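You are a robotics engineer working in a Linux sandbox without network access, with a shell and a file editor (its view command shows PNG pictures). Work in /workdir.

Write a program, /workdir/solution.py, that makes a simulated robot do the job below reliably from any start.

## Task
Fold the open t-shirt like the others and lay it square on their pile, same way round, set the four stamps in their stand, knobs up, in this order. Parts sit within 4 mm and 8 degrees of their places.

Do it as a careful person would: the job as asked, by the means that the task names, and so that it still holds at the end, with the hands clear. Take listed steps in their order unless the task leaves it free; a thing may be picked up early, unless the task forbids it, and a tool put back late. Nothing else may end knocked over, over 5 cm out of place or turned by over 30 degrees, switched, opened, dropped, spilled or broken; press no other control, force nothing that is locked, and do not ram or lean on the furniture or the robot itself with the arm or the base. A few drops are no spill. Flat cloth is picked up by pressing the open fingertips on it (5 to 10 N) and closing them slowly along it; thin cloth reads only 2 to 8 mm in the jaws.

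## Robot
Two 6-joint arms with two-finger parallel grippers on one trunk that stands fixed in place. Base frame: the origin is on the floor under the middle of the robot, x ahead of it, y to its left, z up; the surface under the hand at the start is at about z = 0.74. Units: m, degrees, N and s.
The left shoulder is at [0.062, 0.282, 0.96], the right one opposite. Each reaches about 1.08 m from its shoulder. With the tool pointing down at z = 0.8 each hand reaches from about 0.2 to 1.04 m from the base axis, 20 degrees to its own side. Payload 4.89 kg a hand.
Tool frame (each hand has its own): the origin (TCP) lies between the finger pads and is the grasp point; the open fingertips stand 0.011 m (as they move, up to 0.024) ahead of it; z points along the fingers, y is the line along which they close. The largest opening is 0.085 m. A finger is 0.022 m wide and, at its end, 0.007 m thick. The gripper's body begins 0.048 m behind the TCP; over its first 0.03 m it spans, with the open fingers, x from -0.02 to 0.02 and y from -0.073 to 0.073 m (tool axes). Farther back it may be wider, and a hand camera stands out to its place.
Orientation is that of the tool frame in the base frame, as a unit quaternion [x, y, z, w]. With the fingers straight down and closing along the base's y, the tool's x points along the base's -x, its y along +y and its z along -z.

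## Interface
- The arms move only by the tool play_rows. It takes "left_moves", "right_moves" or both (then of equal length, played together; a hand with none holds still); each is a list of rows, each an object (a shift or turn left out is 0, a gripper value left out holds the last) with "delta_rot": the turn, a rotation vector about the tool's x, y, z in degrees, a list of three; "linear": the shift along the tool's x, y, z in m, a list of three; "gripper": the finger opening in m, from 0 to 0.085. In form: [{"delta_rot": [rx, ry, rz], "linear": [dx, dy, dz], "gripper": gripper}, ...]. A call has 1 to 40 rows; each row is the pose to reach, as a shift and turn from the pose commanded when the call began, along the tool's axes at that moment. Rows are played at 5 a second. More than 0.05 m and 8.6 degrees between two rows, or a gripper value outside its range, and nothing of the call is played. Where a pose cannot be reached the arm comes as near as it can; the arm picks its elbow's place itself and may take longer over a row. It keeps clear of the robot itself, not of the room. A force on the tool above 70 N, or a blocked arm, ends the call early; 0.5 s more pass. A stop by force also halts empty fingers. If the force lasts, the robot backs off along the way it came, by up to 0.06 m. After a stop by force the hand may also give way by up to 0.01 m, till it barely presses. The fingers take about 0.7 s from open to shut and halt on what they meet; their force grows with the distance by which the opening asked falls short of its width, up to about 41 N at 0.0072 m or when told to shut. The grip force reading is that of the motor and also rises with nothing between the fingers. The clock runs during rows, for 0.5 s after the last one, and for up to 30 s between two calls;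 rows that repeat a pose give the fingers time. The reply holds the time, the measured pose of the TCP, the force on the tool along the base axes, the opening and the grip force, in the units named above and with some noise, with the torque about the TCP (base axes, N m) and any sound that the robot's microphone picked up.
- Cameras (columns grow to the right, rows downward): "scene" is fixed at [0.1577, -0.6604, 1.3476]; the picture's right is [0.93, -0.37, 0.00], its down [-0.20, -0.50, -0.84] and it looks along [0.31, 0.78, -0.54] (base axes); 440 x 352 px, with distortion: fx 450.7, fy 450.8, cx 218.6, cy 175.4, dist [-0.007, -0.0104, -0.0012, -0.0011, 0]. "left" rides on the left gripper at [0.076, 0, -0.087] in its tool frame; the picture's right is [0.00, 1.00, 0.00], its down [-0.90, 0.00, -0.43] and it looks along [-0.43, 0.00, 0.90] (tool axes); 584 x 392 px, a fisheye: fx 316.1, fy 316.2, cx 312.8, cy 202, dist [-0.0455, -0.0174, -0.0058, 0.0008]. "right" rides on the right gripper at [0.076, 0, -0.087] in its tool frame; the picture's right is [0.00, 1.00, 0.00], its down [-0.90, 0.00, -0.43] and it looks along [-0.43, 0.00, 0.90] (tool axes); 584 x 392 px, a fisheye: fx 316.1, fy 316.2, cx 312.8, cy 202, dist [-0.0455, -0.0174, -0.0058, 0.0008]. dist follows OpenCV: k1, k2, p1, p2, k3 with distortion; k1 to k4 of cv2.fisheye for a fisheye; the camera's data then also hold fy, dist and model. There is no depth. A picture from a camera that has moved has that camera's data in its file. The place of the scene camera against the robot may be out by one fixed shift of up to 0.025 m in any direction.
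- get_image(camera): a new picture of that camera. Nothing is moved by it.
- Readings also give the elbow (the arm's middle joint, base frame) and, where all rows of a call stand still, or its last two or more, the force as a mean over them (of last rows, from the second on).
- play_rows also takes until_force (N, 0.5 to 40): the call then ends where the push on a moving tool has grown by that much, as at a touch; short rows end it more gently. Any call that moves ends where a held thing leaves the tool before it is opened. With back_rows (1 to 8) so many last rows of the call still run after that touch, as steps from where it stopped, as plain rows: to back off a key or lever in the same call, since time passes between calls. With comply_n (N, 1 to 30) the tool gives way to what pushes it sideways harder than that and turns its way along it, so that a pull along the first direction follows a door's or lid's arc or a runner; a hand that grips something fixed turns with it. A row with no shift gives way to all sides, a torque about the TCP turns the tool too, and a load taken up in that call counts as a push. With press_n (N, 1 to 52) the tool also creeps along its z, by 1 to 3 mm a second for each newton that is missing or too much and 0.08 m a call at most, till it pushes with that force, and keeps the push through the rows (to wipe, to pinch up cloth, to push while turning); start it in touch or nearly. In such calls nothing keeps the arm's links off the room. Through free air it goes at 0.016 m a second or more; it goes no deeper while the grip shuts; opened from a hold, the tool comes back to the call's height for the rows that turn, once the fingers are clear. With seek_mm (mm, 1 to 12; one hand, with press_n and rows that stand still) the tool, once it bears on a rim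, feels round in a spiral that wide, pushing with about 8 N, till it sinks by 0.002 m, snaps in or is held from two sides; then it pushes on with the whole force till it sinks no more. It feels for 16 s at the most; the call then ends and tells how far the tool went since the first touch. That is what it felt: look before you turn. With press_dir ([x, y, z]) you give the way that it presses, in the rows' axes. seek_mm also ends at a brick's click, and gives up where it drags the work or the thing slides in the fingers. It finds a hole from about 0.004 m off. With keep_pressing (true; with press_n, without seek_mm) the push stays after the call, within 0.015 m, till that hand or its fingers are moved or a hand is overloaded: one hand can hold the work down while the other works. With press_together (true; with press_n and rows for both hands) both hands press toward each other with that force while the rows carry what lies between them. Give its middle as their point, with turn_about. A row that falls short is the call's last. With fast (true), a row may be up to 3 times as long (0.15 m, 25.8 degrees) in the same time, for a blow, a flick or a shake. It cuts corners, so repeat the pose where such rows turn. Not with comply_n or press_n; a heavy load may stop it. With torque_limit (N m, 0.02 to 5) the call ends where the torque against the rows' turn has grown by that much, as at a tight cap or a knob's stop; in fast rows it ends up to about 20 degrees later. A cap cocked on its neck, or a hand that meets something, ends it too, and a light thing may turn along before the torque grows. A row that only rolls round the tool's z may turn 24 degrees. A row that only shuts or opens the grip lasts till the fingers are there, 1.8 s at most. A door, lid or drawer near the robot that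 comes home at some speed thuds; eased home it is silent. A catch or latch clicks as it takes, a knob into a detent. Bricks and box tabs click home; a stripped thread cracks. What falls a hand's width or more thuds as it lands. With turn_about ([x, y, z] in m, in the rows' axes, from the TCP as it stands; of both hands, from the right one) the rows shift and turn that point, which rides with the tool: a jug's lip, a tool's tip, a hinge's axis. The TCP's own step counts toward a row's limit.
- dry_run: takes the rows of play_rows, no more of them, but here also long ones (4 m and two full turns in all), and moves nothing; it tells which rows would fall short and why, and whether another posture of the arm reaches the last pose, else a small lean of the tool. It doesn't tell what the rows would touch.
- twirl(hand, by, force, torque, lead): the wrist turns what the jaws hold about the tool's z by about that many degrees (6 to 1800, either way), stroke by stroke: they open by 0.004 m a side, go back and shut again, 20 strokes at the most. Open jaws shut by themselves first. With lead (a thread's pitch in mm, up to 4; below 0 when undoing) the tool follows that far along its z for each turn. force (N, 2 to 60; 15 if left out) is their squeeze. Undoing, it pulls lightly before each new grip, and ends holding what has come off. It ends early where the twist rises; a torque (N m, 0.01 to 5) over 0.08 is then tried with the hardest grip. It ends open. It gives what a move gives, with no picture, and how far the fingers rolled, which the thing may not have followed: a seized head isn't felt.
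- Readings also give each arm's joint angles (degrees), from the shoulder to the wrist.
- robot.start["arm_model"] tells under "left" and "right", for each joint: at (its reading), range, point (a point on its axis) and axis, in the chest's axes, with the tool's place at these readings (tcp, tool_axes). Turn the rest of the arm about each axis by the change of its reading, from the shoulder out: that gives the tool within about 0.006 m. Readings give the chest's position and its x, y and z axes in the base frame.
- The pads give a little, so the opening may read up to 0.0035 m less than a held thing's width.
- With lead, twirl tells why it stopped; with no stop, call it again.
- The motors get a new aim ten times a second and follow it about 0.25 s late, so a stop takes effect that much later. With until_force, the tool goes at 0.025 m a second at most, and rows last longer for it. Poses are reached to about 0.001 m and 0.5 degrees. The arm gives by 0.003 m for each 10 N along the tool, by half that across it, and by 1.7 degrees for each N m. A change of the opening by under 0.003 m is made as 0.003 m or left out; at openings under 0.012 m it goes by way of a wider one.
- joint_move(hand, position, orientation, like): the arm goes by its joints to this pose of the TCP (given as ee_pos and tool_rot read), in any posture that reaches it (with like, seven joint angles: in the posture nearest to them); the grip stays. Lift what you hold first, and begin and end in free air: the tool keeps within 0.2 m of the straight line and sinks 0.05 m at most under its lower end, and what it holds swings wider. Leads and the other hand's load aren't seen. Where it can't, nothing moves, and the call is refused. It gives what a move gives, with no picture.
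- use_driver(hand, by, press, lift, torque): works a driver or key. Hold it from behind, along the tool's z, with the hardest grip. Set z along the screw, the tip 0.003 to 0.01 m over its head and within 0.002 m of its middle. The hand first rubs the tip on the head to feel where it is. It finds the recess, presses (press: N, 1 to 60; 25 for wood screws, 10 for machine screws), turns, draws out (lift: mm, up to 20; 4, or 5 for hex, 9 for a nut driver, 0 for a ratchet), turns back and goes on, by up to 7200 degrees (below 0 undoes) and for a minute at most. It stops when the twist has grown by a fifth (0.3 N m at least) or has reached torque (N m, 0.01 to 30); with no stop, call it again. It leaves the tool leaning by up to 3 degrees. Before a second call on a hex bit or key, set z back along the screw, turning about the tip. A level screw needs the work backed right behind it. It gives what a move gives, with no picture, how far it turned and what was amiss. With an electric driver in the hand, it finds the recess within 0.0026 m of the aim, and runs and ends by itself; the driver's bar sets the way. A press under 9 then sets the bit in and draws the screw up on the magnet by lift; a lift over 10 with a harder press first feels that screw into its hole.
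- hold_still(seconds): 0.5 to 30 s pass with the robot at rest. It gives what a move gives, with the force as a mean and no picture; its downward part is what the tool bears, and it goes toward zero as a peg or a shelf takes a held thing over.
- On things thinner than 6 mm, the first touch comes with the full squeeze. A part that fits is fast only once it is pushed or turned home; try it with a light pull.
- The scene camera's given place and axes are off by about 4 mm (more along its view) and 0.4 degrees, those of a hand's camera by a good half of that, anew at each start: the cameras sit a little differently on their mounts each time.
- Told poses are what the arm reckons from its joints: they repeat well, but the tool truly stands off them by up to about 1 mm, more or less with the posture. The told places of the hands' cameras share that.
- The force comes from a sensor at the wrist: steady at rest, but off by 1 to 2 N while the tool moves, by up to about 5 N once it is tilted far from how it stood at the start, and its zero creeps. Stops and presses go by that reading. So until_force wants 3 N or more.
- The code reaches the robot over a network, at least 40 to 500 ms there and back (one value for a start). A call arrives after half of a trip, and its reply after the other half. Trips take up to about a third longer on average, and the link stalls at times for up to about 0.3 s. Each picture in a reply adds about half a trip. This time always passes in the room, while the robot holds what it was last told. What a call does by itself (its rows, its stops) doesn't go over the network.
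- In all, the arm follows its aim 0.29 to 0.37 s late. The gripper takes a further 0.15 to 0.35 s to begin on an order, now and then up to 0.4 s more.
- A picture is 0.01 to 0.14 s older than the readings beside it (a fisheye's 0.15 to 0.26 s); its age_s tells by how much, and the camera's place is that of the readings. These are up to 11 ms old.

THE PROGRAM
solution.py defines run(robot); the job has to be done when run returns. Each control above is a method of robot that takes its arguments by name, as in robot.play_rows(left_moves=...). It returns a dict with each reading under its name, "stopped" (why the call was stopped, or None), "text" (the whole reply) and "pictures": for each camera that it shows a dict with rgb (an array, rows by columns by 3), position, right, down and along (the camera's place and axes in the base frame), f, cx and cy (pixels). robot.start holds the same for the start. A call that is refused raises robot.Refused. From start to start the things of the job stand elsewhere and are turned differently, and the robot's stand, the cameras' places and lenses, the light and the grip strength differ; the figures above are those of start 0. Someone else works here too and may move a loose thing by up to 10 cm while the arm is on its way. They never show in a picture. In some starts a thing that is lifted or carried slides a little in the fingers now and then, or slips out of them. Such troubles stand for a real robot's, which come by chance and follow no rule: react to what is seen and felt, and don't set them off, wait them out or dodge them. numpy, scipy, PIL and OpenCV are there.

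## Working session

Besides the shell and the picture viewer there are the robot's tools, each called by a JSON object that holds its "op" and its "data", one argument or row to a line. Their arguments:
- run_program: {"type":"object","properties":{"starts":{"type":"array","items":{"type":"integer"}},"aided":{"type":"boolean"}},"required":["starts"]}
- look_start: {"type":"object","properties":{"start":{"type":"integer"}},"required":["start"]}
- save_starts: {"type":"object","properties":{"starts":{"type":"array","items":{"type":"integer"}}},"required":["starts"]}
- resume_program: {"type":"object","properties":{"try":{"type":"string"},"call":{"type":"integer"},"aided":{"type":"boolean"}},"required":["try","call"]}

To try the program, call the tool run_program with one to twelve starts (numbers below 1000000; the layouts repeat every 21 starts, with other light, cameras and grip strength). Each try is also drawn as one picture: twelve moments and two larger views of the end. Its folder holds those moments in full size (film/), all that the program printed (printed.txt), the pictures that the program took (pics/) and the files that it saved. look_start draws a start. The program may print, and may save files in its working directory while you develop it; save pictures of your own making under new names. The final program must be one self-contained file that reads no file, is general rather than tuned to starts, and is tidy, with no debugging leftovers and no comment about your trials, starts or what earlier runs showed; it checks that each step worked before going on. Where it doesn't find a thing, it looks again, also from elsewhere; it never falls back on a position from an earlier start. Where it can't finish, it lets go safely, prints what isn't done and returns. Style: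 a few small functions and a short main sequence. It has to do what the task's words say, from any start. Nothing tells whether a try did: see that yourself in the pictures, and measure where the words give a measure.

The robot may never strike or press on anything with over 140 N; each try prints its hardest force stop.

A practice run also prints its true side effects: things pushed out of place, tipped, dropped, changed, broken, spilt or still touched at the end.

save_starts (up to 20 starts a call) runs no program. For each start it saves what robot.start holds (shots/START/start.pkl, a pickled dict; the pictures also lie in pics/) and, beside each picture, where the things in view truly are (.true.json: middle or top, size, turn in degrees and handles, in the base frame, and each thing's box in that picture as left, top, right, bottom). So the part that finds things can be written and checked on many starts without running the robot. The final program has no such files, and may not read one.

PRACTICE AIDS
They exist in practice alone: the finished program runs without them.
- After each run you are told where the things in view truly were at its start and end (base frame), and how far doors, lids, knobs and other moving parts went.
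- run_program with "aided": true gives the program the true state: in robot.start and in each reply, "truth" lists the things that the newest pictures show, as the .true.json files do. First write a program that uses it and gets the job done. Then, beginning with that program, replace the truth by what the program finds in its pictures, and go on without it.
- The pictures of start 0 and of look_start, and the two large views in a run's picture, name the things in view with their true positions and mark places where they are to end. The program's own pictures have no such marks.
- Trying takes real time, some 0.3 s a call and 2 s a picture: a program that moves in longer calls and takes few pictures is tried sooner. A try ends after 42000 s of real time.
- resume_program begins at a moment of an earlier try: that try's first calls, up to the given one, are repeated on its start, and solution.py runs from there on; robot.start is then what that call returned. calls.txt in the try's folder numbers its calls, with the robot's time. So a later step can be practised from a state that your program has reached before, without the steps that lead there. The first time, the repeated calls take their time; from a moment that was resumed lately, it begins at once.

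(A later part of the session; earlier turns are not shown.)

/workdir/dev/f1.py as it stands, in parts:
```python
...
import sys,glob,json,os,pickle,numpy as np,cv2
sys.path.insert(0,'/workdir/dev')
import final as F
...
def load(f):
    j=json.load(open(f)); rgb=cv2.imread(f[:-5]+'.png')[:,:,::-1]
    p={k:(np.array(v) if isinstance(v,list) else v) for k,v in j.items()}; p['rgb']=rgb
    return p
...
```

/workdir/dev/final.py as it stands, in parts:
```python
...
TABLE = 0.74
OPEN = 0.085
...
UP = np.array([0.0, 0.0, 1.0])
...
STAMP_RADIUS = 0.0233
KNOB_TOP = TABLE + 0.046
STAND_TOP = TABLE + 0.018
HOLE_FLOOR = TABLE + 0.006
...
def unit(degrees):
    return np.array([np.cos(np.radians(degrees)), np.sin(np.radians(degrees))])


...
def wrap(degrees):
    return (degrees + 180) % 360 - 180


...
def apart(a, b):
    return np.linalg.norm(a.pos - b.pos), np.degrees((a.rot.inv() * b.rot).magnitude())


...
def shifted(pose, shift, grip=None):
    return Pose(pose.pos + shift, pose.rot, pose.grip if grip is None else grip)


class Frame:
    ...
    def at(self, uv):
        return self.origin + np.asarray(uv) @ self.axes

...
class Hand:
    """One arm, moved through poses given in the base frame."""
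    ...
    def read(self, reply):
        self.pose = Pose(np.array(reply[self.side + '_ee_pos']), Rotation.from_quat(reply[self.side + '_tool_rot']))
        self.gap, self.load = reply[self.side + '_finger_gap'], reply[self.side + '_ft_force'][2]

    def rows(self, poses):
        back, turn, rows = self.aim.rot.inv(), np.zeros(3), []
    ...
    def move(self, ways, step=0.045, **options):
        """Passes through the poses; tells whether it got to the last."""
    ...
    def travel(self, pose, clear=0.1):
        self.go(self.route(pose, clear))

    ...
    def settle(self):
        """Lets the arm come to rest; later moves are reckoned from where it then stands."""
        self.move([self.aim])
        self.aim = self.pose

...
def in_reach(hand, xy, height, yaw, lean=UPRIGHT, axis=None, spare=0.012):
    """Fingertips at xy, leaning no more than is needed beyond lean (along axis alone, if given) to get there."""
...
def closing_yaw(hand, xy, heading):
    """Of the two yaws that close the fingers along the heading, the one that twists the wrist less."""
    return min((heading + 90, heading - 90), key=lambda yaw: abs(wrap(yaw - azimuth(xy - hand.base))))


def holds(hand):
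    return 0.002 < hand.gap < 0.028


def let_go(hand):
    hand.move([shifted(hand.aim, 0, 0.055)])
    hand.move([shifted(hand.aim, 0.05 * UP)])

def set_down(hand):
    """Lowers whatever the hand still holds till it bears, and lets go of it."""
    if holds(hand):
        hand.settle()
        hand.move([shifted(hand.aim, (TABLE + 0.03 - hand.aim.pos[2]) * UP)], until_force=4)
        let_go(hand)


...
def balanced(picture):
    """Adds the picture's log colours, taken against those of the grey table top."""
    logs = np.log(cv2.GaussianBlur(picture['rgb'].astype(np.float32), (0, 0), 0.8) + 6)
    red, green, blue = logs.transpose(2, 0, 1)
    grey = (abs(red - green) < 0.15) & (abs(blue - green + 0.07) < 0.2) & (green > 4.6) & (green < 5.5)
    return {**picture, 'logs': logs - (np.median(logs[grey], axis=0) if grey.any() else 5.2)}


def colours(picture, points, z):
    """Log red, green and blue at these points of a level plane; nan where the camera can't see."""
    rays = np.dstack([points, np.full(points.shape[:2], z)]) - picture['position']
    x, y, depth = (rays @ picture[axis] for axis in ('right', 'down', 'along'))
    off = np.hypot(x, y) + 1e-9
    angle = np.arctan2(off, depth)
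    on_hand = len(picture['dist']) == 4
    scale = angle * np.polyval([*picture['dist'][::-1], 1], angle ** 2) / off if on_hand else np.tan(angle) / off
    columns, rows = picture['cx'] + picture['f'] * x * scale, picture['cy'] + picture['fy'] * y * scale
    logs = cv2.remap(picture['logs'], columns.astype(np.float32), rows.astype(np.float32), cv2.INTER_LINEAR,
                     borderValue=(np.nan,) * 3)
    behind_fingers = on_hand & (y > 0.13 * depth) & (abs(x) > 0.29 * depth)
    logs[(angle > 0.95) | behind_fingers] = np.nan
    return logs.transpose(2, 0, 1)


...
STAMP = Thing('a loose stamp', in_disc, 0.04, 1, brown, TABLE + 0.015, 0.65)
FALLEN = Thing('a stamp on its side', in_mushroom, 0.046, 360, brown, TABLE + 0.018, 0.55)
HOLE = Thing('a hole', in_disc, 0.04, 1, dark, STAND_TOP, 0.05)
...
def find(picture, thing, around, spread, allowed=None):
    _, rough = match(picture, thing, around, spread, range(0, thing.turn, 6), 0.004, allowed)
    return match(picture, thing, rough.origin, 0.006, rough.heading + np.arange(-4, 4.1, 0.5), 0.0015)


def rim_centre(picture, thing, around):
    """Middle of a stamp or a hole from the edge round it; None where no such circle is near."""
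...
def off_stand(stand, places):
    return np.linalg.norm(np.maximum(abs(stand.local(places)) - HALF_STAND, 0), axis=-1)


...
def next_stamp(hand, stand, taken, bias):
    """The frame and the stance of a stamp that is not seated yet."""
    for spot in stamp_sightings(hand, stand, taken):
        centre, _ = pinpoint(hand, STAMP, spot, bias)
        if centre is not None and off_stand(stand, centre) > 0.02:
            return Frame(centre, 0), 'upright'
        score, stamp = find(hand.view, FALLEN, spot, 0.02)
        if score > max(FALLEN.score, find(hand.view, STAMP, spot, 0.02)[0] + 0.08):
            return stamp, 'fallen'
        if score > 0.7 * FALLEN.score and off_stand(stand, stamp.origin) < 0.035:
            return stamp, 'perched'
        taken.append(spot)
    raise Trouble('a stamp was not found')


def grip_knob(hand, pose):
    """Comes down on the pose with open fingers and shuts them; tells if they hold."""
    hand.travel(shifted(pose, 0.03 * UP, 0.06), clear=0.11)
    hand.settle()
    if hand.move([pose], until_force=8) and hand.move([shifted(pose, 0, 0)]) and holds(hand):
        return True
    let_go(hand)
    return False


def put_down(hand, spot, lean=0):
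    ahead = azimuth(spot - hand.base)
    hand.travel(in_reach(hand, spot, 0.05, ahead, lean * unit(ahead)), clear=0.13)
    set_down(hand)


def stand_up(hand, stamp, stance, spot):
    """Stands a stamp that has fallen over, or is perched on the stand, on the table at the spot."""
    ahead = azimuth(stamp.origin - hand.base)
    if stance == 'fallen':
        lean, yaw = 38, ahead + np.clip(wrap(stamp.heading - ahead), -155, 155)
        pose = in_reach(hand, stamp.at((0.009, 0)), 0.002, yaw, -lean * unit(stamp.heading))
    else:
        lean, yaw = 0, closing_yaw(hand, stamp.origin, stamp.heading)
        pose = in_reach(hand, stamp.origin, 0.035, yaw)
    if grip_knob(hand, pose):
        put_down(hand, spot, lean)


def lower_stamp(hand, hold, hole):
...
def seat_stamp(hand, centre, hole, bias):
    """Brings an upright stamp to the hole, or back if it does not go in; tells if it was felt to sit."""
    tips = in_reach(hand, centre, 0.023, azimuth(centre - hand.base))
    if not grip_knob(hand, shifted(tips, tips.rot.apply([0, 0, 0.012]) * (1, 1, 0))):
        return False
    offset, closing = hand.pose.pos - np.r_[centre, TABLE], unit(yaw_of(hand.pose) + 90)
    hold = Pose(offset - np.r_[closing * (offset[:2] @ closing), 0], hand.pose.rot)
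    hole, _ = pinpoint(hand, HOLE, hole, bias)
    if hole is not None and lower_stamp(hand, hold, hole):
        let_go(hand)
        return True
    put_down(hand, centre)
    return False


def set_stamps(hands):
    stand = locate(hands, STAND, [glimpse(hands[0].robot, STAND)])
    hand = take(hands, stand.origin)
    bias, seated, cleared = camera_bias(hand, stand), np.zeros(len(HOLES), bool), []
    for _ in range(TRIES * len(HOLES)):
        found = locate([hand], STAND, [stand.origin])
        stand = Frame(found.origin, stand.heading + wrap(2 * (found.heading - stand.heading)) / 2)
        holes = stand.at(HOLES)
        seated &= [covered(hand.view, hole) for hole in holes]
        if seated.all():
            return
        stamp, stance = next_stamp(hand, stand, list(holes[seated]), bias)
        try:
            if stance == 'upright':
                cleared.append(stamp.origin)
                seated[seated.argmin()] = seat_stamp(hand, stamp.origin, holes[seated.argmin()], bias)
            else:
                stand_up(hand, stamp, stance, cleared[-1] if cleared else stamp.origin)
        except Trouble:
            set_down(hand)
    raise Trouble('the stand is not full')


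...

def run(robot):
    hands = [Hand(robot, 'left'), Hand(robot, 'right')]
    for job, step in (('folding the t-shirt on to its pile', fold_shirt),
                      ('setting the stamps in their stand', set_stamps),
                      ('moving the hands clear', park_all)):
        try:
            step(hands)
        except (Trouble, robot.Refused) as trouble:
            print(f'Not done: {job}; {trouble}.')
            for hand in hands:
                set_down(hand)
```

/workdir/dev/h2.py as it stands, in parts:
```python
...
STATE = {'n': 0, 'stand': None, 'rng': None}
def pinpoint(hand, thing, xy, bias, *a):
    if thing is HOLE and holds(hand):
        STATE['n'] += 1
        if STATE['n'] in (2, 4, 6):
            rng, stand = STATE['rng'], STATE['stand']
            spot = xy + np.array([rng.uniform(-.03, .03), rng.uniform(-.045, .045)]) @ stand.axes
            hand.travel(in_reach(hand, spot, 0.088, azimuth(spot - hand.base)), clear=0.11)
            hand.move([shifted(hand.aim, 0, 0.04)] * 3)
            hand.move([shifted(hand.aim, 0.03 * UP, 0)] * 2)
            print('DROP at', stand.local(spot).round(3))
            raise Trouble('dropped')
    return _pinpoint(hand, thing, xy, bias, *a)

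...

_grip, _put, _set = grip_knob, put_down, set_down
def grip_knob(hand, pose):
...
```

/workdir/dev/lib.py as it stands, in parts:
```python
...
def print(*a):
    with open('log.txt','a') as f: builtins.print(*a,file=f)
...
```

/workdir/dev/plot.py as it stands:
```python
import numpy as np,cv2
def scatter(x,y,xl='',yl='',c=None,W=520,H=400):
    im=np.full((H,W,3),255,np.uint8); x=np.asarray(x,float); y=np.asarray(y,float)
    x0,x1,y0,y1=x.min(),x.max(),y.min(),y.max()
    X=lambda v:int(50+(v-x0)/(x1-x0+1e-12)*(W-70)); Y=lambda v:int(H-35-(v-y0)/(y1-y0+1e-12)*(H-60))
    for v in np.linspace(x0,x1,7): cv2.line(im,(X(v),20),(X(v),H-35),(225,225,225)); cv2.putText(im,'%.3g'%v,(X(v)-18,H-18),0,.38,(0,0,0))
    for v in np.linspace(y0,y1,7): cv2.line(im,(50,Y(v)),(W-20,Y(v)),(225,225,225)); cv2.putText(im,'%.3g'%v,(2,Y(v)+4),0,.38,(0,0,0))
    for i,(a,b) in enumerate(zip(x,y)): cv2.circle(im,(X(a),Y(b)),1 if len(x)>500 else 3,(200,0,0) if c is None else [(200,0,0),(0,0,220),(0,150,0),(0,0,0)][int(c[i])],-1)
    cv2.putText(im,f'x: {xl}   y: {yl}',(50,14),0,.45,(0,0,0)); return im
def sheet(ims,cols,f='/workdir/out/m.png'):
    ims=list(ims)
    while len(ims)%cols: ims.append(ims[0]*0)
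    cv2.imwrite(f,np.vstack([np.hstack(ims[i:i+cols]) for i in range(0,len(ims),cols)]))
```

{"op": "run_program", "data": {
  "starts": [0,9,18,4,8,2],
  "aided": true
}}

```text
start 0: the program crashed; ended at 27 s after 26 calls; force stops 0; side effects: none; picture: runs/034_start0/film.png
truly, at the start (base frame, m): blue t-shirt middle [0.506, -0.25, 0.742], its own corners (two of the hem, then the upper outer ends) [[0.283, -0.428, 0.742], [0.266, -0.096, 0.742], [0.608, 0.008, 0.743], [0.634, -0.496, 0.743]], the middle of its top edge [0.709, -0.239, 0.742], 100% lying open; round stamp middle [0.33, 0.109, 0.763], turned 72.0 degrees; round stamp middle [0.319, 0.242, 0.763], turned 2.0 degrees; round stamp middle [0.407, -0.052, 0.763], turned -17.0 degrees; round stamp middle [0.457, 0.216, 0.763], turned 17.0 degrees; stamp stand middle [0.565, 0.15, 0.749], turned -90.0 degrees; kit case middle [0.855, 0.11, 0.757], turned 90.0 degrees; napkin middle [0.88, -0.26, 0.741], its own corners [[1.044, -0.128, 0.741], [0.748, -0.097, 0.742], [0.722, -0.392, 0.741], [1.008, -0.422, 0.741]], 99% lying open; hexagonal resist block middle [0.75, -0.545, 0.758], turned 107.0 degrees
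truly, at the end (base frame, m): blue t-shirt middle [0.506, -0.25, 0.742], its own corners (two of the hem, then the upper outer ends) [[0.283, -0.428, 0.742], [0.266, -0.096, 0.742], [0.608, 0.008, 0.743], [0.634, -0.496, 0.743]], the middle of its top edge [0.709, -0.239, 0.742], 100% lying open; round stamp middle [0.33, 0.109, 0.763], turned 72.0 degrees; round stamp middle [0.319, 0.242, 0.763], turned 2.0 degrees; round stamp middle [0.407, -0.052, 0.763], turned -17.0 degrees; round stamp middle [0.457, 0.216, 0.763], turned 17.0 degrees; folded blue t-shirt middle [0.465, -0.621, 0.771], turned -98.0 degrees; folded blue t-shirt middle [0.464, -0.624, 0.75], turned -100.0 degrees; stamp stand middle [0.565, 0.15, 0.749], turned -90.0 degrees; hexagonal resist block middle [0.75, -0.545, 0.758], turned 107.0 degrees; kit case middle [0.855, 0.11, 0.757], turned 90.0 degrees
Traceback (most recent call last):
  File "solution.py", line 851, in run
    set_stamps(hands)
    ~~~~~~~~~~^^^^^^^
  File "solution.py", line 787, in set_stamps
    stamp, stance = next_stamp(hand, stand, list(holes[seated]), bias)
                    ~~~~~~~~~~^^^^^^^^^^^^^^^^^^^^^^^^^^^^^^^^^^^^^^^^
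  File "solution.py", line 837, in next_stamp
    print(round(r['t']), 'seated', n, stance, stand.local(stamp.origin).round(3), round(wrap(stamp.heading - azimuth(stamp.origin - hand.base))),
                ~^^^^^
KeyError: 't'

start 9: the program crashed; ended at 29 s after 26 calls; force stops 0; side effects: none; picture: runs/034_start9/film.png
truly, at the start (base frame, m): blue t-shirt middle [0.744, 0.25, 0.742], its own corners (two of the hem, then the upper outer ends) [[0.966, 0.428, 0.742], [0.984, 0.096, 0.742], [0.642, -0.008, 0.743], [0.616, 0.496, 0.743]], the middle of its top edge [0.541, 0.239, 0.742], 100% lying open; round stamp middle [0.874, 0.031, 0.763], turned -140.0 degrees; round stamp middle [0.849, -0.147, 0.763], turned 6.0 degrees; round stamp middle [0.84, -0.058, 0.763], turned 106.0 degrees; round stamp middle [0.955, -0.162, 0.763], turned -105.0 degrees; kit case middle [0.395, -0.11, 0.757], turned -90.0 degrees; stamp stand middle [0.685, -0.15, 0.749], turned 90.0 degrees; hexagonal resist block middle [0.5, 0.545, 0.758], turned -73.0 degrees; blue indigo pot middle [0.425, 0.545, 0.766], turned -90.0 degrees; folded blue t-shirt middle [0.776, 0.655, 0.771], turned 98.0 degrees
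truly, at the end (base frame, m): blue t-shirt middle [0.744, 0.25, 0.742], its own corners (two of the hem, then the upper outer ends) [[0.966, 0.428, 0.742], [0.984, 0.096, 0.742], [0.642, -0.008, 0.743], [0.616, 0.496, 0.743]], the middle of its top edge [0.541, 0.239, 0.742], 100% lying open; round stamp middle [0.874, 0.031, 0.763], turned -140.0 degrees; round stamp middle [0.849, -0.147, 0.763], turned 6.0 degrees; round stamp middle [0.84, -0.058, 0.763], turned 106.0 degrees; round stamp middle [0.955, -0.162, 0.763], turned -105.0 degrees; stamp stand middle [0.685, -0.15, 0.749], turned 90.0 degrees; blue indigo pot middle [0.425, 0.545, 0.766], turned -90.0 degrees; hexagonal resist block middle [0.5, 0.545, 0.758], turned -73.0 degrees; red madder pot middle [0.387, 0.625, 0.766], turned -90.0 degrees; square resist block middle [0.462, 0.625, 0.758], turned -73.0 degrees; triangular resist block middle [0.356, 0.547, 0.758], turned -73.0 degrees; purple logwood pot middle [0.312, 0.625, 0.766], turned -90.0 degrees; yellow weld pot middle [0.275, 0.545, 0.766], turned -90.0 degrees; napkin middle [0.37, 0.26, 0.741], its own corners [[0.206, 0.127, 0.741], [0.502, 0.097, 0.742], [0.528, 0.392, 0.741], [0.242, 0.422, 0.741]], 99% lying open; folded blue t-shirt middle [0.776, 0.655, 0.771], turned 98.0 degrees
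Traceback (most recent call last):
  File "solution.py", line 851, in run
    set_stamps(hands)
    ~~~~~~~~~~^^^^^^^
  File "solution.py", line 787, in set_stamps
    stamp, stance = next_stamp(hand, stand, list(holes[seated]), bias)
                    ~~~~~~~~~~^^^^^^^^^^^^^^^^^^^^^^^^^^^^^^^^^^^^^^^^
  File "solution.py", line 837, in next_stamp
    print(round(r['t']), 'seated', n, stance, stand.local(stamp.origin).round(3), round(wrap(stamp.heading - azimuth(stamp.origin - hand.base))),
                ~^^^^^
KeyError: 't'

start 18: the program crashed; ended at 31 s after 32 calls; force stops 0; side effects: none; picture: runs/034_start18/film.png
truly, at the start (base frame, m): blue t-shirt middle [0.806, -0.25, 0.742], its own corners (two of the hem, then the upper outer ends) [[0.583, -0.428, 0.742], [0.566, -0.096, 0.742], [0.908, 0.008, 0.743], [0.934, -0.496, 0.743]], the middle of its top edge [1.009, -0.239, 0.742], 100% lying open; round stamp middle [0.771, 0.147, 0.763], turned -76.0 degrees; round stamp middle [0.657, 0.232, 0.763], turned -23.0 degrees; round stamp middle [0.722, 0.048, 0.763], turned -4.0 degrees; round stamp middle [0.6, 0.093, 0.763], turned -89.0 degrees
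truly, at the end (base frame, m): blue t-shirt middle [0.806, -0.25, 0.742], its own corners (two of the hem, then the upper outer ends) [[0.583, -0.428, 0.742], [0.566, -0.096, 0.742], [0.908, 0.008, 0.743], [0.934, -0.496, 0.743]], the middle of its top edge [1.009, -0.239, 0.742], 100% lying open; round stamp middle [0.771, 0.147, 0.763], turned -76.0 degrees; round stamp middle [0.657, 0.232, 0.763], turned -23.0 degrees; round stamp middle [0.722, 0.048, 0.763], turned -4.0 degrees; round stamp middle [0.6, 0.093, 0.763], turned -89.0 degrees; stamp stand middle [0.865, 0.15, 0.749], turned -90.0 degrees; kit case middle [1.155, 0.11, 0.757], turned 90.0 degrees
Traceback (most recent call last):
  File "solution.py", line 851, in run
    set_stamps(hands)
    ~~~~~~~~~~^^^^^^^
  File "solution.py", line 787, in set_stamps
    stamp, stance = next_stamp(hand, stand, list(holes[seated]), bias)
                    ~~~~~~~~~~^^^^^^^^^^^^^^^^^^^^^^^^^^^^^^^^^^^^^^^^
  File "solution.py", line 837, in next_stamp
    print(round(r['t']), 'seated', n, stance, stand.local(stamp.origin).round(3), round(wrap(stamp.heading - azimuth(stamp.origin - hand.base))),
                ~^^^^^
KeyError: 't'

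start 4: the program crashed; ended at 36 s after 29 calls; force stops 0; side effects: none; picture: runs/034_start4/film.png
truly, at the start (base frame, m): blue t-shirt middle [0.744, 0.1, 0.742], its own corners (two of the hem, then the upper outer ends) [[0.966, 0.278, 0.742], [0.984, -0.054, 0.742], [0.642, -0.158, 0.743], [0.616, 0.346, 0.743]], the middle of its top edge [0.541, 0.089, 0.742], 100% lying open; round stamp middle [0.825, -0.194, 0.763], turned -135.0 degrees; round stamp middle [0.903, -0.417, 0.763], turned 20.0 degrees; round stamp middle [0.921, -0.295, 0.763], turned 89.0 degrees; round stamp middle [0.758, -0.325, 0.763], turned 95.0 degrees; stamp stand middle [0.685, -0.3, 0.749], turned 90.0 degrees; kit case middle [0.395, -0.26, 0.757], turned -90.0 degrees; napkin middle [0.37, 0.11, 0.741], its own corners [[0.206, -0.023, 0.741], [0.502, -0.053, 0.742], [0.528, 0.242, 0.741], [0.242, 0.272, 0.741]], 99% lying open
truly, at the end (base frame, m): blue t-shirt middle [0.744, 0.1, 0.742], its own corners (two of the hem, then the upper outer ends) [[0.966, 0.278, 0.742], [0.984, -0.054, 0.742], [0.642, -0.158, 0.743], [0.616, 0.346, 0.743]], the middle of its top edge [0.541, 0.089, 0.742], 100% lying open; round stamp middle [0.825, -0.194, 0.763], turned -135.0 degrees; round stamp middle [0.903, -0.417, 0.763], turned 20.0 degrees; round stamp middle [0.921, -0.295, 0.763], turned 89.0 degrees; round stamp middle [0.758, -0.325, 0.763], turned 95.0 degrees; stamp stand middle [0.685, -0.3, 0.749], turned 90.0 degrees; red madder pot middle [0.387, 0.475, 0.766], turned -90.0 degrees; square resist block middle [0.462, 0.475, 0.758], turned -73.0 degrees; purple logwood pot middle [0.312, 0.475, 0.766], turned -90.0 degrees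; blue indigo pot middle [0.425, 0.395, 0.766], turned -90.0 degrees; hexagonal resist block middle [0.5, 0.395, 0.758], turned -73.0 degrees; triangular resist block middle [0.356, 0.397, 0.758], turned -73.0 degrees; yellow weld pot middle [0.275, 0.395, 0.766], turned -90.0 degrees; folded blue t-shirt middle [0.771, 0.498, 0.771], turned 106.0 degrees; folded blue t-shirt middle [0.772, 0.49, 0.75], turned 104.0 degrees
Traceback (most recent call last):
  File "solution.py", line 851, in run
    set_stamps(hands)
    ~~~~~~~~~~^^^^^^^
  File "solution.py", line 787, in set_stamps
    stamp, stance = next_stamp(hand, stand, list(holes[seated]), bias)
                    ~~~~~~~~~~^^^^^^^^^^^^^^^^^^^^^^^^^^^^^^^^^^^^^^^^
  File "solution.py", line 837, in next_stamp
    print(round(r['t']), 'seated', n, stance, stand.local(stamp.origin).round(3), round(wrap(stamp.heading - azimuth(stamp.origin - hand.base))),
                ~^^^^^
KeyError: 't'

start 8: the program crashed; ended at 30 s after 26 calls; force stops 0; side effects: none; picture: runs/034_start8/film.png
truly, at the start (base frame, m): blue t-shirt middle [0.506, -0.25, 0.742], its own corners (two of the hem, then the upper outer ends) [[0.283, -0.428, 0.742], [0.266, -0.096, 0.742], [0.608, 0.008, 0.743], [0.634, -0.496, 0.743]], the middle of its top edge [0.709, -0.239, 0.742], 100% lying open; round stamp middle [0.372, 0.023, 0.763], turned 159.0 degrees; round stamp middle [0.34, 0.112, 0.763], turned -35.0 degrees; round stamp middle [0.453, 0.128, 0.763], turned 5.0 degrees; round stamp middle [0.429, 0.231, 0.763], turned -81.0 degrees; stamp stand middle [0.565, 0.15, 0.749], turned -90.0 degrees; napkin middle [0.88, -0.26, 0.741], its own corners [[1.044, -0.128, 0.741], [0.748, -0.097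, 0.742], [0.722, -0.392, 0.741], [1.008, -0.422, 0.741]], 99% lying open; kit case middle [0.855, 0.11, 0.757], turned 90.0 degrees; hexagonal resist block middle [0.75, -0.545, 0.758], turned 107.0 degrees
truly, at the end (base frame, m): blue t-shirt middle [0.506, -0.25, 0.742], its own corners (two of the hem, then the upper outer ends) [[0.283, -0.428, 0.742], [0.266, -0.096, 0.742], [0.608, 0.008, 0.743], [0.634, -0.496, 0.743]], the middle of its top edge [0.709, -0.239, 0.742], 100% lying open; round stamp middle [0.372, 0.023, 0.763], turned 159.0 degrees; round stamp middle [0.34, 0.112, 0.763], turned -35.0 degrees; round stamp middle [0.453, 0.128, 0.763], turned 5.0 degrees; round stamp middle [0.429, 0.231, 0.763], turned -81.0 degrees; stamp stand middle [0.565, 0.15, 0.749], turned -90.0 degrees; folded blue t-shirt middle [0.437, -0.609, 0.771], turned -80.0 degrees; folded blue t-shirt middle [0.437, -0.6, 0.75], turned -83.0 degrees; hexagonal resist block middle [0.75, -0.545, 0.758], turned 107.0 degrees; kit case middle [0.855, 0.11, 0.757], turned 90.0 degrees
Traceback (most recent call last):
  File "solution.py", line 851, in run
    set_stamps(hands)
    ~~~~~~~~~~^^^^^^^
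  File "solution.py", line 787, in set_stamps
    stamp, stance = next_stamp(hand, stand, list(holes[seated]), bias)
                    ~~~~~~~~~~^^^^^^^^^^^^^^^^^^^^^^^^^^^^^^^^^^^^^^^^
  File "solution.py", line 837, in next_stamp
    print(round(r['t']), 'seated', n, stance, stand.local(stamp.origin).round(3), round(wrap(stamp.heading - azimuth(stamp.origin - hand.base))),
                ~^^^^^
KeyError: 't'

start 2: the program crashed; ended at 30 s after 26 calls; force stops 0; side effects: none; picture: runs/034_start2/film.png
truly, at the start (base frame, m): blue t-shirt middle [0.744, 0.15, 0.742], its own corners (two of the hem, then the upper outer ends) [[0.966, 0.328, 0.742], [0.984, -0.004, 0.742], [0.642, -0.108, 0.743], [0.616, 0.396, 0.743]], the middle of its top edge [0.541, 0.139, 0.742], 100% lying open; round stamp middle [0.922, -0.083, 0.763], turned -154.0 degrees; round stamp middle [0.78, -0.139, 0.763], turned 20.0 degrees; round stamp middle [0.857, -0.17, 0.763], turned -144.0 degrees; round stamp middle [0.873, -0.365, 0.763], turned 126.0 degrees; napkin middle [0.37, 0.16, 0.741], its own corners [[0.206, 0.027, 0.741], [0.502, -0.003, 0.742], [0.528, 0.292, 0.741], [0.242, 0.322, 0.741]], 99% lying open; kit case middle [0.395, -0.21, 0.757], turned -90.0 degrees; stamp stand middle [0.685, -0.25, 0.749], turned 90.0 degrees; hexagonal resist block middle [0.5, 0.445, 0.758], turned -73.0 degrees; blue indigo pot middle [0.425, 0.445, 0.766], turned -90.0 degrees
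truly, at the end (base frame, m): blue t-shirt middle [0.744, 0.15, 0.742], its own corners (two of the hem, then the upper outer ends) [[0.966, 0.328, 0.742], [0.984, -0.004, 0.742], [0.642, -0.108, 0.743], [0.616, 0.396, 0.743]], the middle of its top edge [0.541, 0.139, 0.742], 100% lying open; round stamp middle [0.922, -0.083, 0.763], turned -154.0 degrees; round stamp middle [0.78, -0.139, 0.763], turned 20.0 degrees; round stamp middle [0.857, -0.17, 0.763], turned -144.0 degrees; round stamp middle [0.873, -0.365, 0.763], turned 126.0 degrees; stamp stand middle [0.685, -0.25, 0.749], turned 90.0 degrees; red madder pot middle [0.387, 0.525, 0.766], turned -90.0 degrees; square resist block middle [0.462, 0.525, 0.758], turned -73.0 degrees; blue indigo pot middle [0.425, 0.445, 0.766], turned -90.0 degrees; purple logwood pot middle [0.312, 0.525, 0.766], turned -90.0 degrees; hexagonal resist block middle [0.5, 0.445, 0.758], turned -73.0 degrees; triangular resist block middle [0.356, 0.447, 0.758], turned -73.0 degrees; yellow weld pot middle [0.275, 0.445, 0.766], turned -90.0 degrees; folded blue t-shirt middle [0.739, 0.531, 0.771], turned 77.0 degrees; folded blue t-shirt middle [0.741, 0.53, 0.75], turned 75.0 degrees
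Traceback (most recent call last):
  File "solution.py", line 851, in run
    set_stamps(hands)
    ~~~~~~~~~~^^^^^^^
  File "solution.py", line 787, in set_stamps
    stamp, stance = next_stamp(hand, stand, list(holes[seated]), bias)
                    ~~~~~~~~~~^^^^^^^^^^^^^^^^^^^^^^^^^^^^^^^^^^^^^^^^
  File "solution.py", line 837, in next_stamp
    print(round(r['t']), 'seated', n, stance, stand.local(stamp.origin).round(3), round(wrap(stamp.heading - azimuth(stamp.origin - hand.base))),
                ~^^^^^
KeyError: 't'
```

```bash
cd /workdir; sed -i "s/print(round(r\['t'\]), 'seated'/print('seated'/" dev/h2.py; cat dev/final.py dev/h2.py > solution.py
```

```text
(no output)
```

{"op": "run_program", "data": {
  "starts": [0,9,18,4],
  "aided": true
}}

```text
start 0: the program ran to its end; ended at 216 s after 226 calls; force stops 0; side effects: none; picture: runs/035_start0/film.png
truly, at the start (base frame, m): blue t-shirt middle [0.506, -0.25, 0.742], its own corners (two of the hem, then the upper outer ends) [[0.283, -0.428, 0.742], [0.266, -0.096, 0.742], [0.608, 0.008, 0.743], [0.634, -0.496, 0.743]], the middle of its top edge [0.709, -0.239, 0.742], 100% lying open; round stamp middle [0.33, 0.109, 0.763], turned 72.0 degrees; round stamp middle [0.319, 0.242, 0.763], turned 2.0 degrees; round stamp middle [0.407, -0.052, 0.763], turned -17.0 degrees; round stamp middle [0.457, 0.216, 0.763], turned 17.0 degrees; stamp stand middle [0.565, 0.15, 0.749], turned -90.0 degrees; kit case middle [0.855, 0.11, 0.757], turned 90.0 degrees; napkin middle [0.88, -0.26, 0.741], its own corners [[1.044, -0.128, 0.741], [0.748, -0.097, 0.742], [0.722, -0.392, 0.741], [1.008, -0.422, 0.741]], 99% lying open; hexagonal resist block middle [0.75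, -0.545, 0.758], turned 107.0 degrees
truly, at the end (base frame, m): blue t-shirt middle [0.506, -0.25, 0.742], its own corners (two of the hem, then the upper outer ends) [[0.283, -0.428, 0.742], [0.266, -0.096, 0.742], [0.608, 0.008, 0.743], [0.634, -0.496, 0.743]], the middle of its top edge [0.709, -0.239, 0.742], 100% lying open; round stamp middle [0.656, 0.164, 0.759], turned 90.0 degrees; round stamp middle [0.564, 0.176, 0.769], turned 11.0 degrees; round stamp middle [0.564, 0.064, 0.769], turned 1.0 degrees; round stamp middle [0.563, 0.12, 0.769], turned 17.0 degrees; folded blue t-shirt middle [0.465, -0.621, 0.771], turned -98.0 degrees; folded blue t-shirt middle [0.464, -0.624, 0.75], turned -100.0 degrees; hexagonal resist block middle [0.75, -0.545, 0.758], turned 107.0 degrees
seated 0 upright [-0.2    0.157] 54 ('true tilt', 0, 0.763, [-1.0, -0.0]) skipped 0
seated 1 upright [0.068 0.106] 27 ('true tilt', 0, 0.763, [-0.0, -0.0]) skipped 0
DROP at [-0.042  0.042]
seated 1 upright [-0.043  0.09 ] 37 ('true tilt', 0, 0.763, [-0.0, 0.0]) skipped 0
seated 2 upright [-0.038  0.234] 49 ('true tilt', 0, 0.763, [-1.0, -0.0]) skipped 1
   grip False 0.0549
seated 2 upright [-0.082  0.148] 45 ('true tilt', 0, 0.763, [-1.0, 1.0]) skipped 0
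DROP at [ 0.023 -0.035]
seated 2 upright [0.096 0.244] 34 ('true tilt', 0, 0.763, [-0.0, 0.0]) skipped 1
NOT DONE a stamp was not found

start 9: the program ran to its end; ended at 166 s after 146 calls; force stops 0; side effects: none; picture: runs/035_start9/film.png
truly, at the start (base frame, m): blue t-shirt middle [0.744, 0.25, 0.742], its own corners (two of the hem, then the upper outer ends) [[0.966, 0.428, 0.742], [0.984, 0.096, 0.742], [0.642, -0.008, 0.743], [0.616, 0.496, 0.743]], the middle of its top edge [0.541, 0.239, 0.742], 100% lying open; round stamp middle [0.874, 0.031, 0.763], turned -140.0 degrees; round stamp middle [0.849, -0.147, 0.763], turned 6.0 degrees; round stamp middle [0.84, -0.058, 0.763], turned 106.0 degrees; round stamp middle [0.955, -0.162, 0.763], turned -105.0 degrees; kit case middle [0.395, -0.11, 0.757], turned -90.0 degrees; stamp stand middle [0.685, -0.15, 0.749], turned 90.0 degrees; hexagonal resist block middle [0.5, 0.545, 0.758], turned -73.0 degrees; blue indigo pot middle [0.425, 0.545, 0.766], turned -90.0 degrees; folded blue t-shirt middle [0.776, 0.655, 0.771], turned 98.0 degrees
truly, at the end (base frame, m): blue t-shirt middle [0.744, 0.25, 0.742], its own corners (two of the hem, then the upper outer ends) [[0.966, 0.428, 0.742], [0.984, 0.096, 0.742], [0.642, -0.008, 0.743], [0.616, 0.496, 0.743]], the middle of its top edge [0.541, 0.239, 0.742], 100% lying open; round stamp middle [0.674, -0.138, 0.77], turned 151.0 degrees; round stamp middle [0.684, -0.233, 0.769], turned 4.0 degrees; round stamp middle [0.685, -0.178, 0.769], turned 177.0 degrees; round stamp middle [0.955, -0.162, 0.763], turned -105.0 degrees; blue indigo pot middle [0.425, 0.545, 0.766], turned -90.0 degrees; hexagonal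 resist block middle [0.5, 0.545, 0.758], turned -73.0 degrees; red madder pot middle [0.387, 0.625, 0.766], turned -90.0 degrees; square resist block middle [0.462, 0.625, 0.758], turned -73.0 degrees; triangular resist block middle [0.356, 0.547, 0.758], turned -73.0 degrees; purple logwood pot middle [0.312, 0.625, 0.766], turned -90.0 degrees; yellow weld pot middle [0.275, 0.545, 0.766], turned -90.0 degrees; napkin middle [0.37, 0.26, 0.741], its own corners [[0.206, 0.127, 0.741], [0.502, 0.097, 0.742], [0.528, 0.392, 0.741], [0.242, 0.422, 0.741]], 99% lying open; folded blue t-shirt middle [0.776, 0.655, 0.771], turned 98.0 degrees
seated 0 upright [ 0.004 -0.164] -19 ('true tilt', 0, 0.763, [-0.0, -1.0]) skipped 0
seated 1 upright [ 0.094 -0.156] -25 ('true tilt', 0, 0.763, [0.0, 0.0]) skipped 0
DROP at [-0.031 -0.04 ]
seated 1 perched [-0.03  -0.052] 108 ('true tilt', 29, 0.77, [-5.0, 1.0]) skipped 0
   grip False 0.0556
seated 1 upright [-0.031 -0.062] -19 ('true tilt', 0, 0.763, [-0.0, -0.0]) skipped 0
seated 2 upright [ 0.183 -0.189] -29 ('true tilt', 0, 0.763, [-1.0, 0.0]) skipped 0
DROP at [ 0.04  -0.008]
seated 2 fallen [0.011 0.012] -151 ('true tilt', 87, 0.77, [-1.0, -3.0]) skipped 0
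NOT DONE the right hand was stopped on its way

start 18: the program ran to its end; ended at 651 s after 706 calls; force stops 0; side effects: pt stamp0 on the floor; pt stamp1 on the floor; picture: runs/035_start18/film.png
truly, at the start (base frame, m): blue t-shirt middle [0.806, -0.25, 0.742], its own corners (two of the hem, then the upper outer ends) [[0.583, -0.428, 0.742], [0.566, -0.096, 0.742], [0.908, 0.008, 0.743], [0.934, -0.496, 0.743]], the middle of its top edge [1.009, -0.239, 0.742], 100% lying open; round stamp middle [0.771, 0.147, 0.763], turned -76.0 degrees; round stamp middle [0.657, 0.232, 0.763], turned -23.0 degrees; round stamp middle [0.722, 0.048, 0.763], turned -4.0 degrees; round stamp middle [0.6, 0.093, 0.763], turned -89.0 degrees
truly, at the end (base frame, m): blue t-shirt middle [0.806, -0.25, 0.742], its own corners (two of the hem, then the upper outer ends) [[0.583, -0.428, 0.742], [0.566, -0.096, 0.742], [0.908, 0.008, 0.743], [0.934, -0.496, 0.743]], the middle of its top edge [1.009, -0.239, 0.742], 100% lying open; round stamp middle [0.699, 1.093, 0.023], turned -104.0 degrees; round stamp middle [0.458, 0.091, 0.019], turned 39.0 degrees; round stamp middle [0.895, 0.076, 0.769], turned 8.0 degrees; round stamp middle [0.568, 0.171, 0.763], turned 97.0 degrees
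seated 0 upright [-0.103  0.141] 29 ('true tilt', 0, 0.763, [1.0, 1.0]) skipped 0
seated 1 upright [-0.003  0.093] 21 ('true tilt', 0, 0.763, [1.0, 1.0]) skipped 0
DROP at [-0.056  0.001]
seated 1 upright [0.082 0.208] 17 ('true tilt', 0, 0.763, [0.0, 1.0]) skipped 1
seated 1 fallen [-0.024  0.008] -84 ('true tilt', 2, 0.814, [-9.0, 5.0]) skipped 0
   grip False 0.0551
seated 1 upright [-0.025  0.066] 22 ('true tilt', 0, 0.763, [1.0, 1.0]) skipped 0
DROP at [-0.035 -0.043]
seated 1 upright [-0.033  0.181] 26 ('true tilt', 0, 0.763, [1.0, 0.0]) skipped 4
seated 1 fallen [-0.02  0.01] -87 ('true tilt', 2, 0.814, [-10.0, 7.0]) skipped 0
   grip False 0.0555
seated 1 fallen [-0.082  0.182] 87 ('true tilt', 111, 0.759, [0.0, 0.0]) skipped 2
seated 1 upright [-0.018  0.211] 26 ('true tilt', 0, 0.763, [1.0, 1.0]) skipped 2
DROP at [-0.013 -0.015]
seated 1 fallen [0.123 0.032] 32 ('true tilt', 111, 0.759, [1.0, -1.0]) skipped 0
   grip False 0.0551
seated 1 fallen [0.125 0.029] 23 ('true tilt', 108, 0.76, [1.0, 0.0]) skipped 1
   grip False 0.0551
seated 1 perched [-0.061 -0.052] 159 ('true tilt', 111, 0.759, [-11.0, 3.0]) skipped 0
   grip False 0.0547
seated 1 perched [-0.069 -0.059] -44 ('true tilt', 111, 0.759, [-3.0, 3.0]) skipped 0
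   grip True 0.0194
seated 1 fallen [0.002 0.234] -89 ('true tilt', 111, 0.759, [-0.0, 1.0]) skipped 1
seated 1 perched [0.134 0.023] 14 ('true tilt', 111, 0.759, [1.0, -1.0]) skipped 0
   grip True 0.0194
seated 1 upright [0.039 0.264] 25 ('true tilt', 0, 0.763, [1.0, 1.0]) skipped 1
seated 1 perched [-0.015  0.001] 40 ('true tilt', 2, 0.814, [-3.0, 13.0]) skipped 0
   grip False 0.0551
seated 1 perched [-0.018 -0.01 ] -26 ('true tilt', 19, 0.813, [1.0, 5.0]) skipped 0
   grip True 0.0198
seated 1 fallen [-0.067  0.145] -31 ('true tilt', 111, 0.759, [0.0, 0.0]) skipped 0
seated 1 fallen [0.016 0.222] 89 ('true tilt', 111, 0.759, [0.0, 2.0]) skipped 1
NOT DONE the stand is not full

start 4: the program ran to its end; ended at 320 s after 269 calls; force stops 0; side effects: none; picture: runs/035_start4/film.png
truly, at the start (base frame, m): blue t-shirt middle [0.744, 0.1, 0.742], its own corners (two of the hem, then the upper outer ends) [[0.966, 0.278, 0.742], [0.984, -0.054, 0.742], [0.642, -0.158, 0.743], [0.616, 0.346, 0.743]], the middle of its top edge [0.541, 0.089, 0.742], 100% lying open; round stamp middle [0.825, -0.194, 0.763], turned -135.0 degrees; round stamp middle [0.903, -0.417, 0.763], turned 20.0 degrees; round stamp middle [0.921, -0.295, 0.763], turned 89.0 degrees; round stamp middle [0.758, -0.325, 0.763], turned 95.0 degrees; stamp stand middle [0.685, -0.3, 0.749], turned 90.0 degrees; kit case middle [0.395, -0.26, 0.757], turned -90.0 degrees; napkin middle [0.37, 0.11, 0.741], its own corners [[0.206, -0.023, 0.741], [0.502, -0.053, 0.742], [0.528, 0.242, 0.741], [0.242, 0.272, 0.741]], 99% lying open
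truly, at the end (base frame, m): blue t-shirt middle [0.744, 0.1, 0.742], its own corners (two of the hem, then the upper outer ends) [[0.966, 0.278, 0.742], [0.984, -0.054, 0.742], [0.642, -0.158, 0.743], [0.616, 0.346, 0.743]], the middle of its top edge [0.541, 0.089, 0.742], 100% lying open; round stamp middle [0.685, -0.329, 0.769], turned 135.0 degrees; round stamp middle [0.685, -0.217, 0.769], turned -42.0 degrees; round stamp middle [0.685, -0.385, 0.769], turned 84.0 degrees; round stamp middle [0.685, -0.272, 0.769], turned 63.0 degrees; red madder pot middle [0.387, 0.475, 0.766], turned -90.0 degrees; square resist block middle [0.462, 0.475, 0.758], turned -73.0 degrees; purple logwood pot middle [0.312, 0.475, 0.766], turned -90.0 degrees; blue indigo pot middle [0.425, 0.395, 0.766], turned -90.0 degrees; hexagonal resist block middle [0.5, 0.395, 0.758], turned -73.0 degrees; triangular resist block middle [0.356, 0.397, 0.758], turned -73.0 degrees; yellow weld pot middle [0.275, 0.395, 0.766], turned -90.0 degrees; kit case middle [0.395, -0.26, 0.757], turned -90.0 degrees; folded blue t-shirt middle [0.771, 0.498, 0.771], turned 106.0 degrees; folded blue t-shirt middle [0.772, 0.49, 0.75], turned 104.0 degrees
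seated 0 upright [ 0.008 -0.238] -8 ('true tilt', 0, 0.763, [0.0, -1.0]) skipped 0
seated 1 upright [ 0.108 -0.141] -16 ('true tilt', 0, 0.763, [0.0, -0.0]) skipped 0
DROP at [-0.01   0.014]
seated 1 perched [-0.035  0.025] 171 ('true tilt', 0, 0.781, [-0.0, -6.0]) skipped 0
seated 1 upright [ 0.109 -0.147] -16 ('true tilt', 0, 0.763, [-0.0, -0.0]) skipped 0
seated 2 upright [-0.024 -0.075] -8 ('true tilt', 0, 0.763, [-0.0, -1.0]) skipped 0
DROP at [0.034 0.   ]
seated 2 perched [ 0.021 -0.007] -62 ('true tilt', 16, 0.774, [4.0, -5.0]) skipped 0
seated 2 upright [-0.019 -0.075] -8 ('true tilt', 0, 0.763, [0.0, -0.0]) skipped 0
seated 3 upright [-0.116 -0.219] 0 ('true tilt', 0, 0.763, [-0.0, 0.0]) skipped 0
DROP at [0.1   0.028]
seated 3 perched [0.099 0.03 ] 174 ('true tilt', 0, 0.781, [-1.0, -3.0]) skipped 0
seated 3 upright [-0.114 -0.224] 0 ('true tilt', 0, 0.763, [-0.0, -0.0]) skipped 0
```

```bash
cd /workdir; cp dev/final_032.py solution.py; cat > dev/h2v.py <<'EOF'
# h2v.py run : close looks (cropped) of a run with scores
import sys,glob,os,json,cv2,numpy as np
sys.path.insert(0,'/workdir/dev')
import final as F
from f1 import load
from plot import sheet
ims=[]
for run in sys.argv[1:]:
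    C=sorted((int(os.path.basename(f).split('_')[0]),f) for f in glob.glob(f'/workdir/runs/{run}/pics/*.json') if '000_' not in f and 'true' not in f)
    last=None
    for n,f in C:
        p=load(f)
        if p['position'][2]>1 or (last is not None and np.linalg.norm(p['position']-last)<.001): last=p['position']; continue
        last=p['position']; p=F.balanced(p); c=p['position'][:2]
        if F.rim_centre(p,F.STAMP,c) is not None or F.rim_centre(p,F.HOLE,c) is not None: continue
        a,fa=F.find(p,F.STAMP,c,.02); b,fb=F.find(p,F.FALLEN,c,.02)
        im=np.ascontiguousarray(p['rgb'][0:170,215:410,::-1]); cv2.putText(im,f'{run[9:]}:{n} d{a:.2f} f{b:.2f}',(2,164),0,.45,(0,0,255),1); ims.append(im)
sheet(ims,8)
EOF
python3 dev/h2v.py 035_start0 035_start9 035_start18; tail -12 runs/035_start9/calls.txt
```

```text
135 146.9 s play_rows
136 147.1 s get_image
137 147.3 s dry_run
138 149.7 s play_rows
139 150.7 s play_rows
140 150.8 s get_image
141 151.1 s get_image
142 151.2 s dry_run
143 156.6 s play_rows
144 156.7 s dry_run
145 161.9 s play_rows
146 165.5 s play_rows
```

View /workdir/out/m.png

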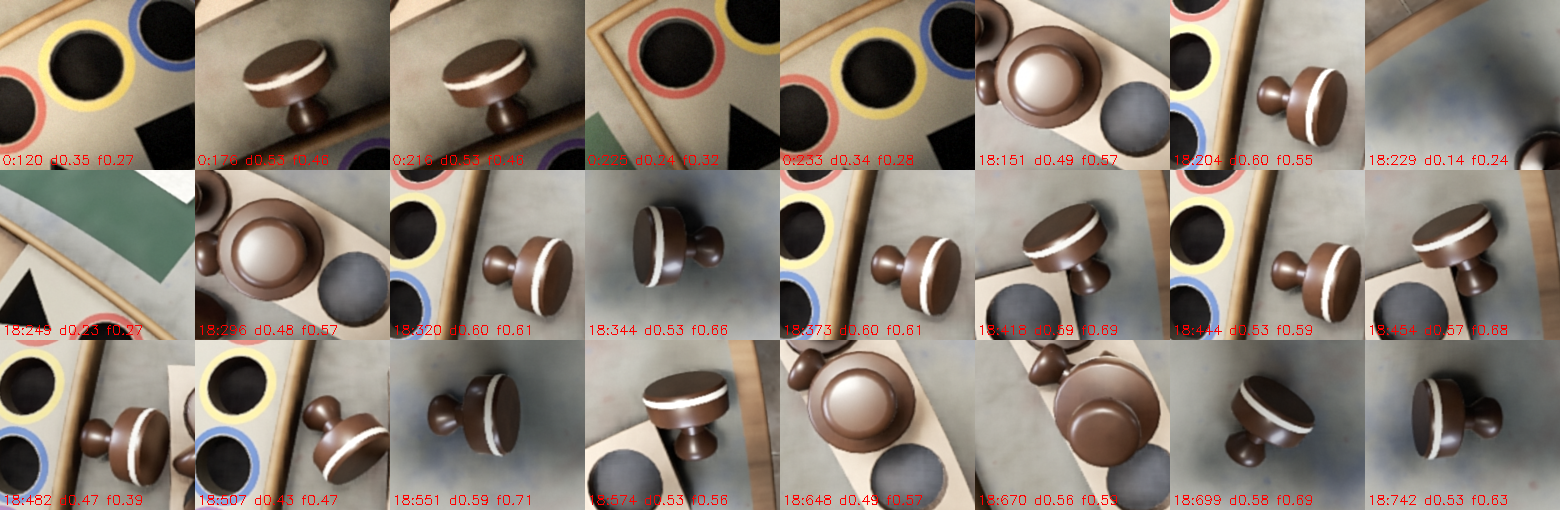

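```bash
cd /workdir; python3 - <<'EOF'
s=open('dev/final.py').read()
def rep(a,b,cnt=1):
    global s
    assert s.count(a)==cnt,(a,s.count(a))
    s=s.replace(a,b)
rep('''        self.gap, self.load = reply[self.side + '_finger_gap'], reply[self.side + '_ft_force'][2]
''','''        self.gap, self.load = reply[self.side + '_finger_gap'], reply[self.side + '_ft_force'][2]
        self.squeeze = reply[self.side + '_grip_force']
''')
rep('''def holds(hand):
    return 0.002 < hand.gap < 0.028


def let_go(hand):
    hand.move([shifted(hand.aim, 0, 0.055)])
''','''def holds(hand, widest=0.028):
    return 0.002 < hand.gap < widest and hand.squeeze > 8


def let_go(hand):
    hand.move([shifted(hand.aim, 0, min(OPEN, hand.gap + 0.03))])
''')
rep('''    if holds(hand):
        hand.settle()''','''    if holds(hand, OPEN):
        hand.settle()''')
rep("(TABLE + 0.03 - hand.aim.pos[2])","(TABLE + 0.025 - hand.aim.pos[2])")
rep('''        if score > max(FALLEN.score, find(hand.view, STAMP, spot, 0.02)[0] + 0.08):
            return stamp, 'fallen'
        if score > 0.7 * FALLEN.score and off_stand(stand, stamp.origin) < 0.035:
            return stamp, 'perched'
''','''        lead = score - find(hand.view, STAMP, spot, 0.02)[0]
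        if score > FALLEN.score and lead < 0.03 and off_stand(stand, stamp.origin) < 0.025:
            return stamp, 'perched'
        if score > FALLEN.score and lead > -0.1:
            return stamp, 'fallen'
''')
rep("TABLE + 0.018, 0.55)","TABLE + 0.018, 0.42)")
rep('''def grip_knob(hand, pose):
    """Comes down on the pose with open fingers and shuts them; tells if they hold."""
    hand.travel(shifted(pose, 0.03 * UP, 0.06), clear=0.11)
    hand.settle()
    if hand.move([pose], until_force=8) and hand.move([shifted(pose, 0, 0)]) and holds(hand):
        return True
''','''def grip_stamp(hand, pose, width):
    """Comes down on the pose with open fingers and shuts them; tells if they hold something of that width."""
    hand.travel(shifted(pose, 0.04 * UP, width + 0.034), clear=0.11)
    hand.settle()
    if hand.move([pose], until_force=8) and hand.move([shifted(pose, 0, 0)]) and abs(hand.gap - width) < 0.005:
        return True
''')
rep('''    if stance == 'fallen':
        lean, yaw = 38, ahead + np.clip(wrap(stamp.heading - ahead), -155, 155)
        pose = in_reach(hand, stamp.at((0.009, 0)), 0.002, yaw, -lean * unit(stamp.heading))
    else:
        lean, yaw = 0, closing_yaw(hand, stamp.origin, stamp.heading)
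        pose = in_reach(hand, stamp.origin, 0.035, yaw)
    if grip_knob(hand, pose):
        put_down(hand, spot, lean)
''','''    if stance == 'fallen':
        lean, width, yaw = 38, 2 * STAMP_RADIUS, ahead + np.clip(wrap(stamp.heading - ahead), -160, 160)
        height = 0.02 if off_stand(stand, stamp.origin) < 0.005 else 0.008
        pose = in_reach(hand, stamp.at((-0.017, 0)), height, yaw, -lean * unit(stamp.heading))
    else:
        lean, width = 0, KNOB_WIDTH
        pose = in_reach(hand, stamp.origin, 0.035, closing_yaw(hand, stamp.origin, stamp.heading))
    if grip_stamp(hand, pose, width):
        put_down(hand, spot, lean)
''')
rep("def stand_up(hand, stamp, stance, spot)","def stand_up(hand, stand, stamp, stance, spot)")
rep("stand_up(hand, stamp, stance, cleared","stand_up(hand, stand, stamp, stance, cleared")
rep("if not grip_knob(hand, shifted(tips, tips.rot.apply([0, 0, 0.012]) * (1, 1, 0))):","if not grip_stamp(hand, shifted(tips, tips.rot.apply([0, 0, 0.012]) * (1, 1, 0)), KNOB_WIDTH):")
rep("KNOB_TOP = TABLE + 0.046\n","KNOB_WIDTH = 0.0255\nKNOB_TOP = TABLE + 0.046\n")
open('dev/final.py','w').write(s)
h=open('dev/h2.py').read()
h=h[:h.index('_grip, _put, _set')]+'''_grip, _read = grip_stamp, Hand.read
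def grip_stamp(hand, pose, width):
    ok = _grip(hand, pose, width)
    if not ok or width > .03: print('   grip', ok, STATE.get('shut'), 'lean', np.round(np.degrees(np.arcsin(pose.rot.apply([0, 0, 1])[:2]))), 'sq', hand.squeeze)
    return ok

def read(self, reply):
    _read(self, reply); self.reply = reply
    if self.squeeze > 20: STATE['shut'] = (self.gap, self.squeeze)
Hand.read = read
_play = Hand.play
def play(self, poses, **o):
    ok = _play(self, poses, **o)
    if not ok and 'until_force' not in o: print('   NOT ARRIVED', np.round(apart(self.pose, poses[-1]), 3), self.reply['stopped'], self.reply[self.side + '_joint angles'], self.reply['text'][:160].replace('\\n', ' '))
    return ok
Hand.play = play

'''+h[h.index('def run(robot)'):]
h=h.replace("rng.uniform(-.03, .03), rng.uniform(-.045, .045)","rng.uniform(-.02, .02), rng.choice([-1, 1]) * rng.uniform(.033, .043)").replace("in (2, 4, 6)","in (2, 4)").replace("0.088, azimuth","0.07, azimuth")
open('dev/h2.py','w').write(h)
EOF
grep -n "grip_force" runs/02*/log.txt | head -3; grep -h -i "grip" runs/030_start135/log.txt | head -8; cat dev/final.py dev/h2.py > solution.py; python3 -m pyflakes dev/final.py 2>&1 | head
```

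```text
fold grip t 104.8 p [0.6516, 0.2032, 0.775] F [-1.0, 1.5, 1.9] gap 0.008 gf 18.6 None
fold grip t 125.8 p [0.711, 0.6735, 0.8154] F [0.1, -1.1, 0.9] gap 0.0028 gf 28.6 None
fold grip t 141.6 p [0.8149, 0.7267, 0.8216] F [0.5, -1.6, 1.9] gap 0.0071 gf 25.5 None
python3.13: No module named pyflakes
```

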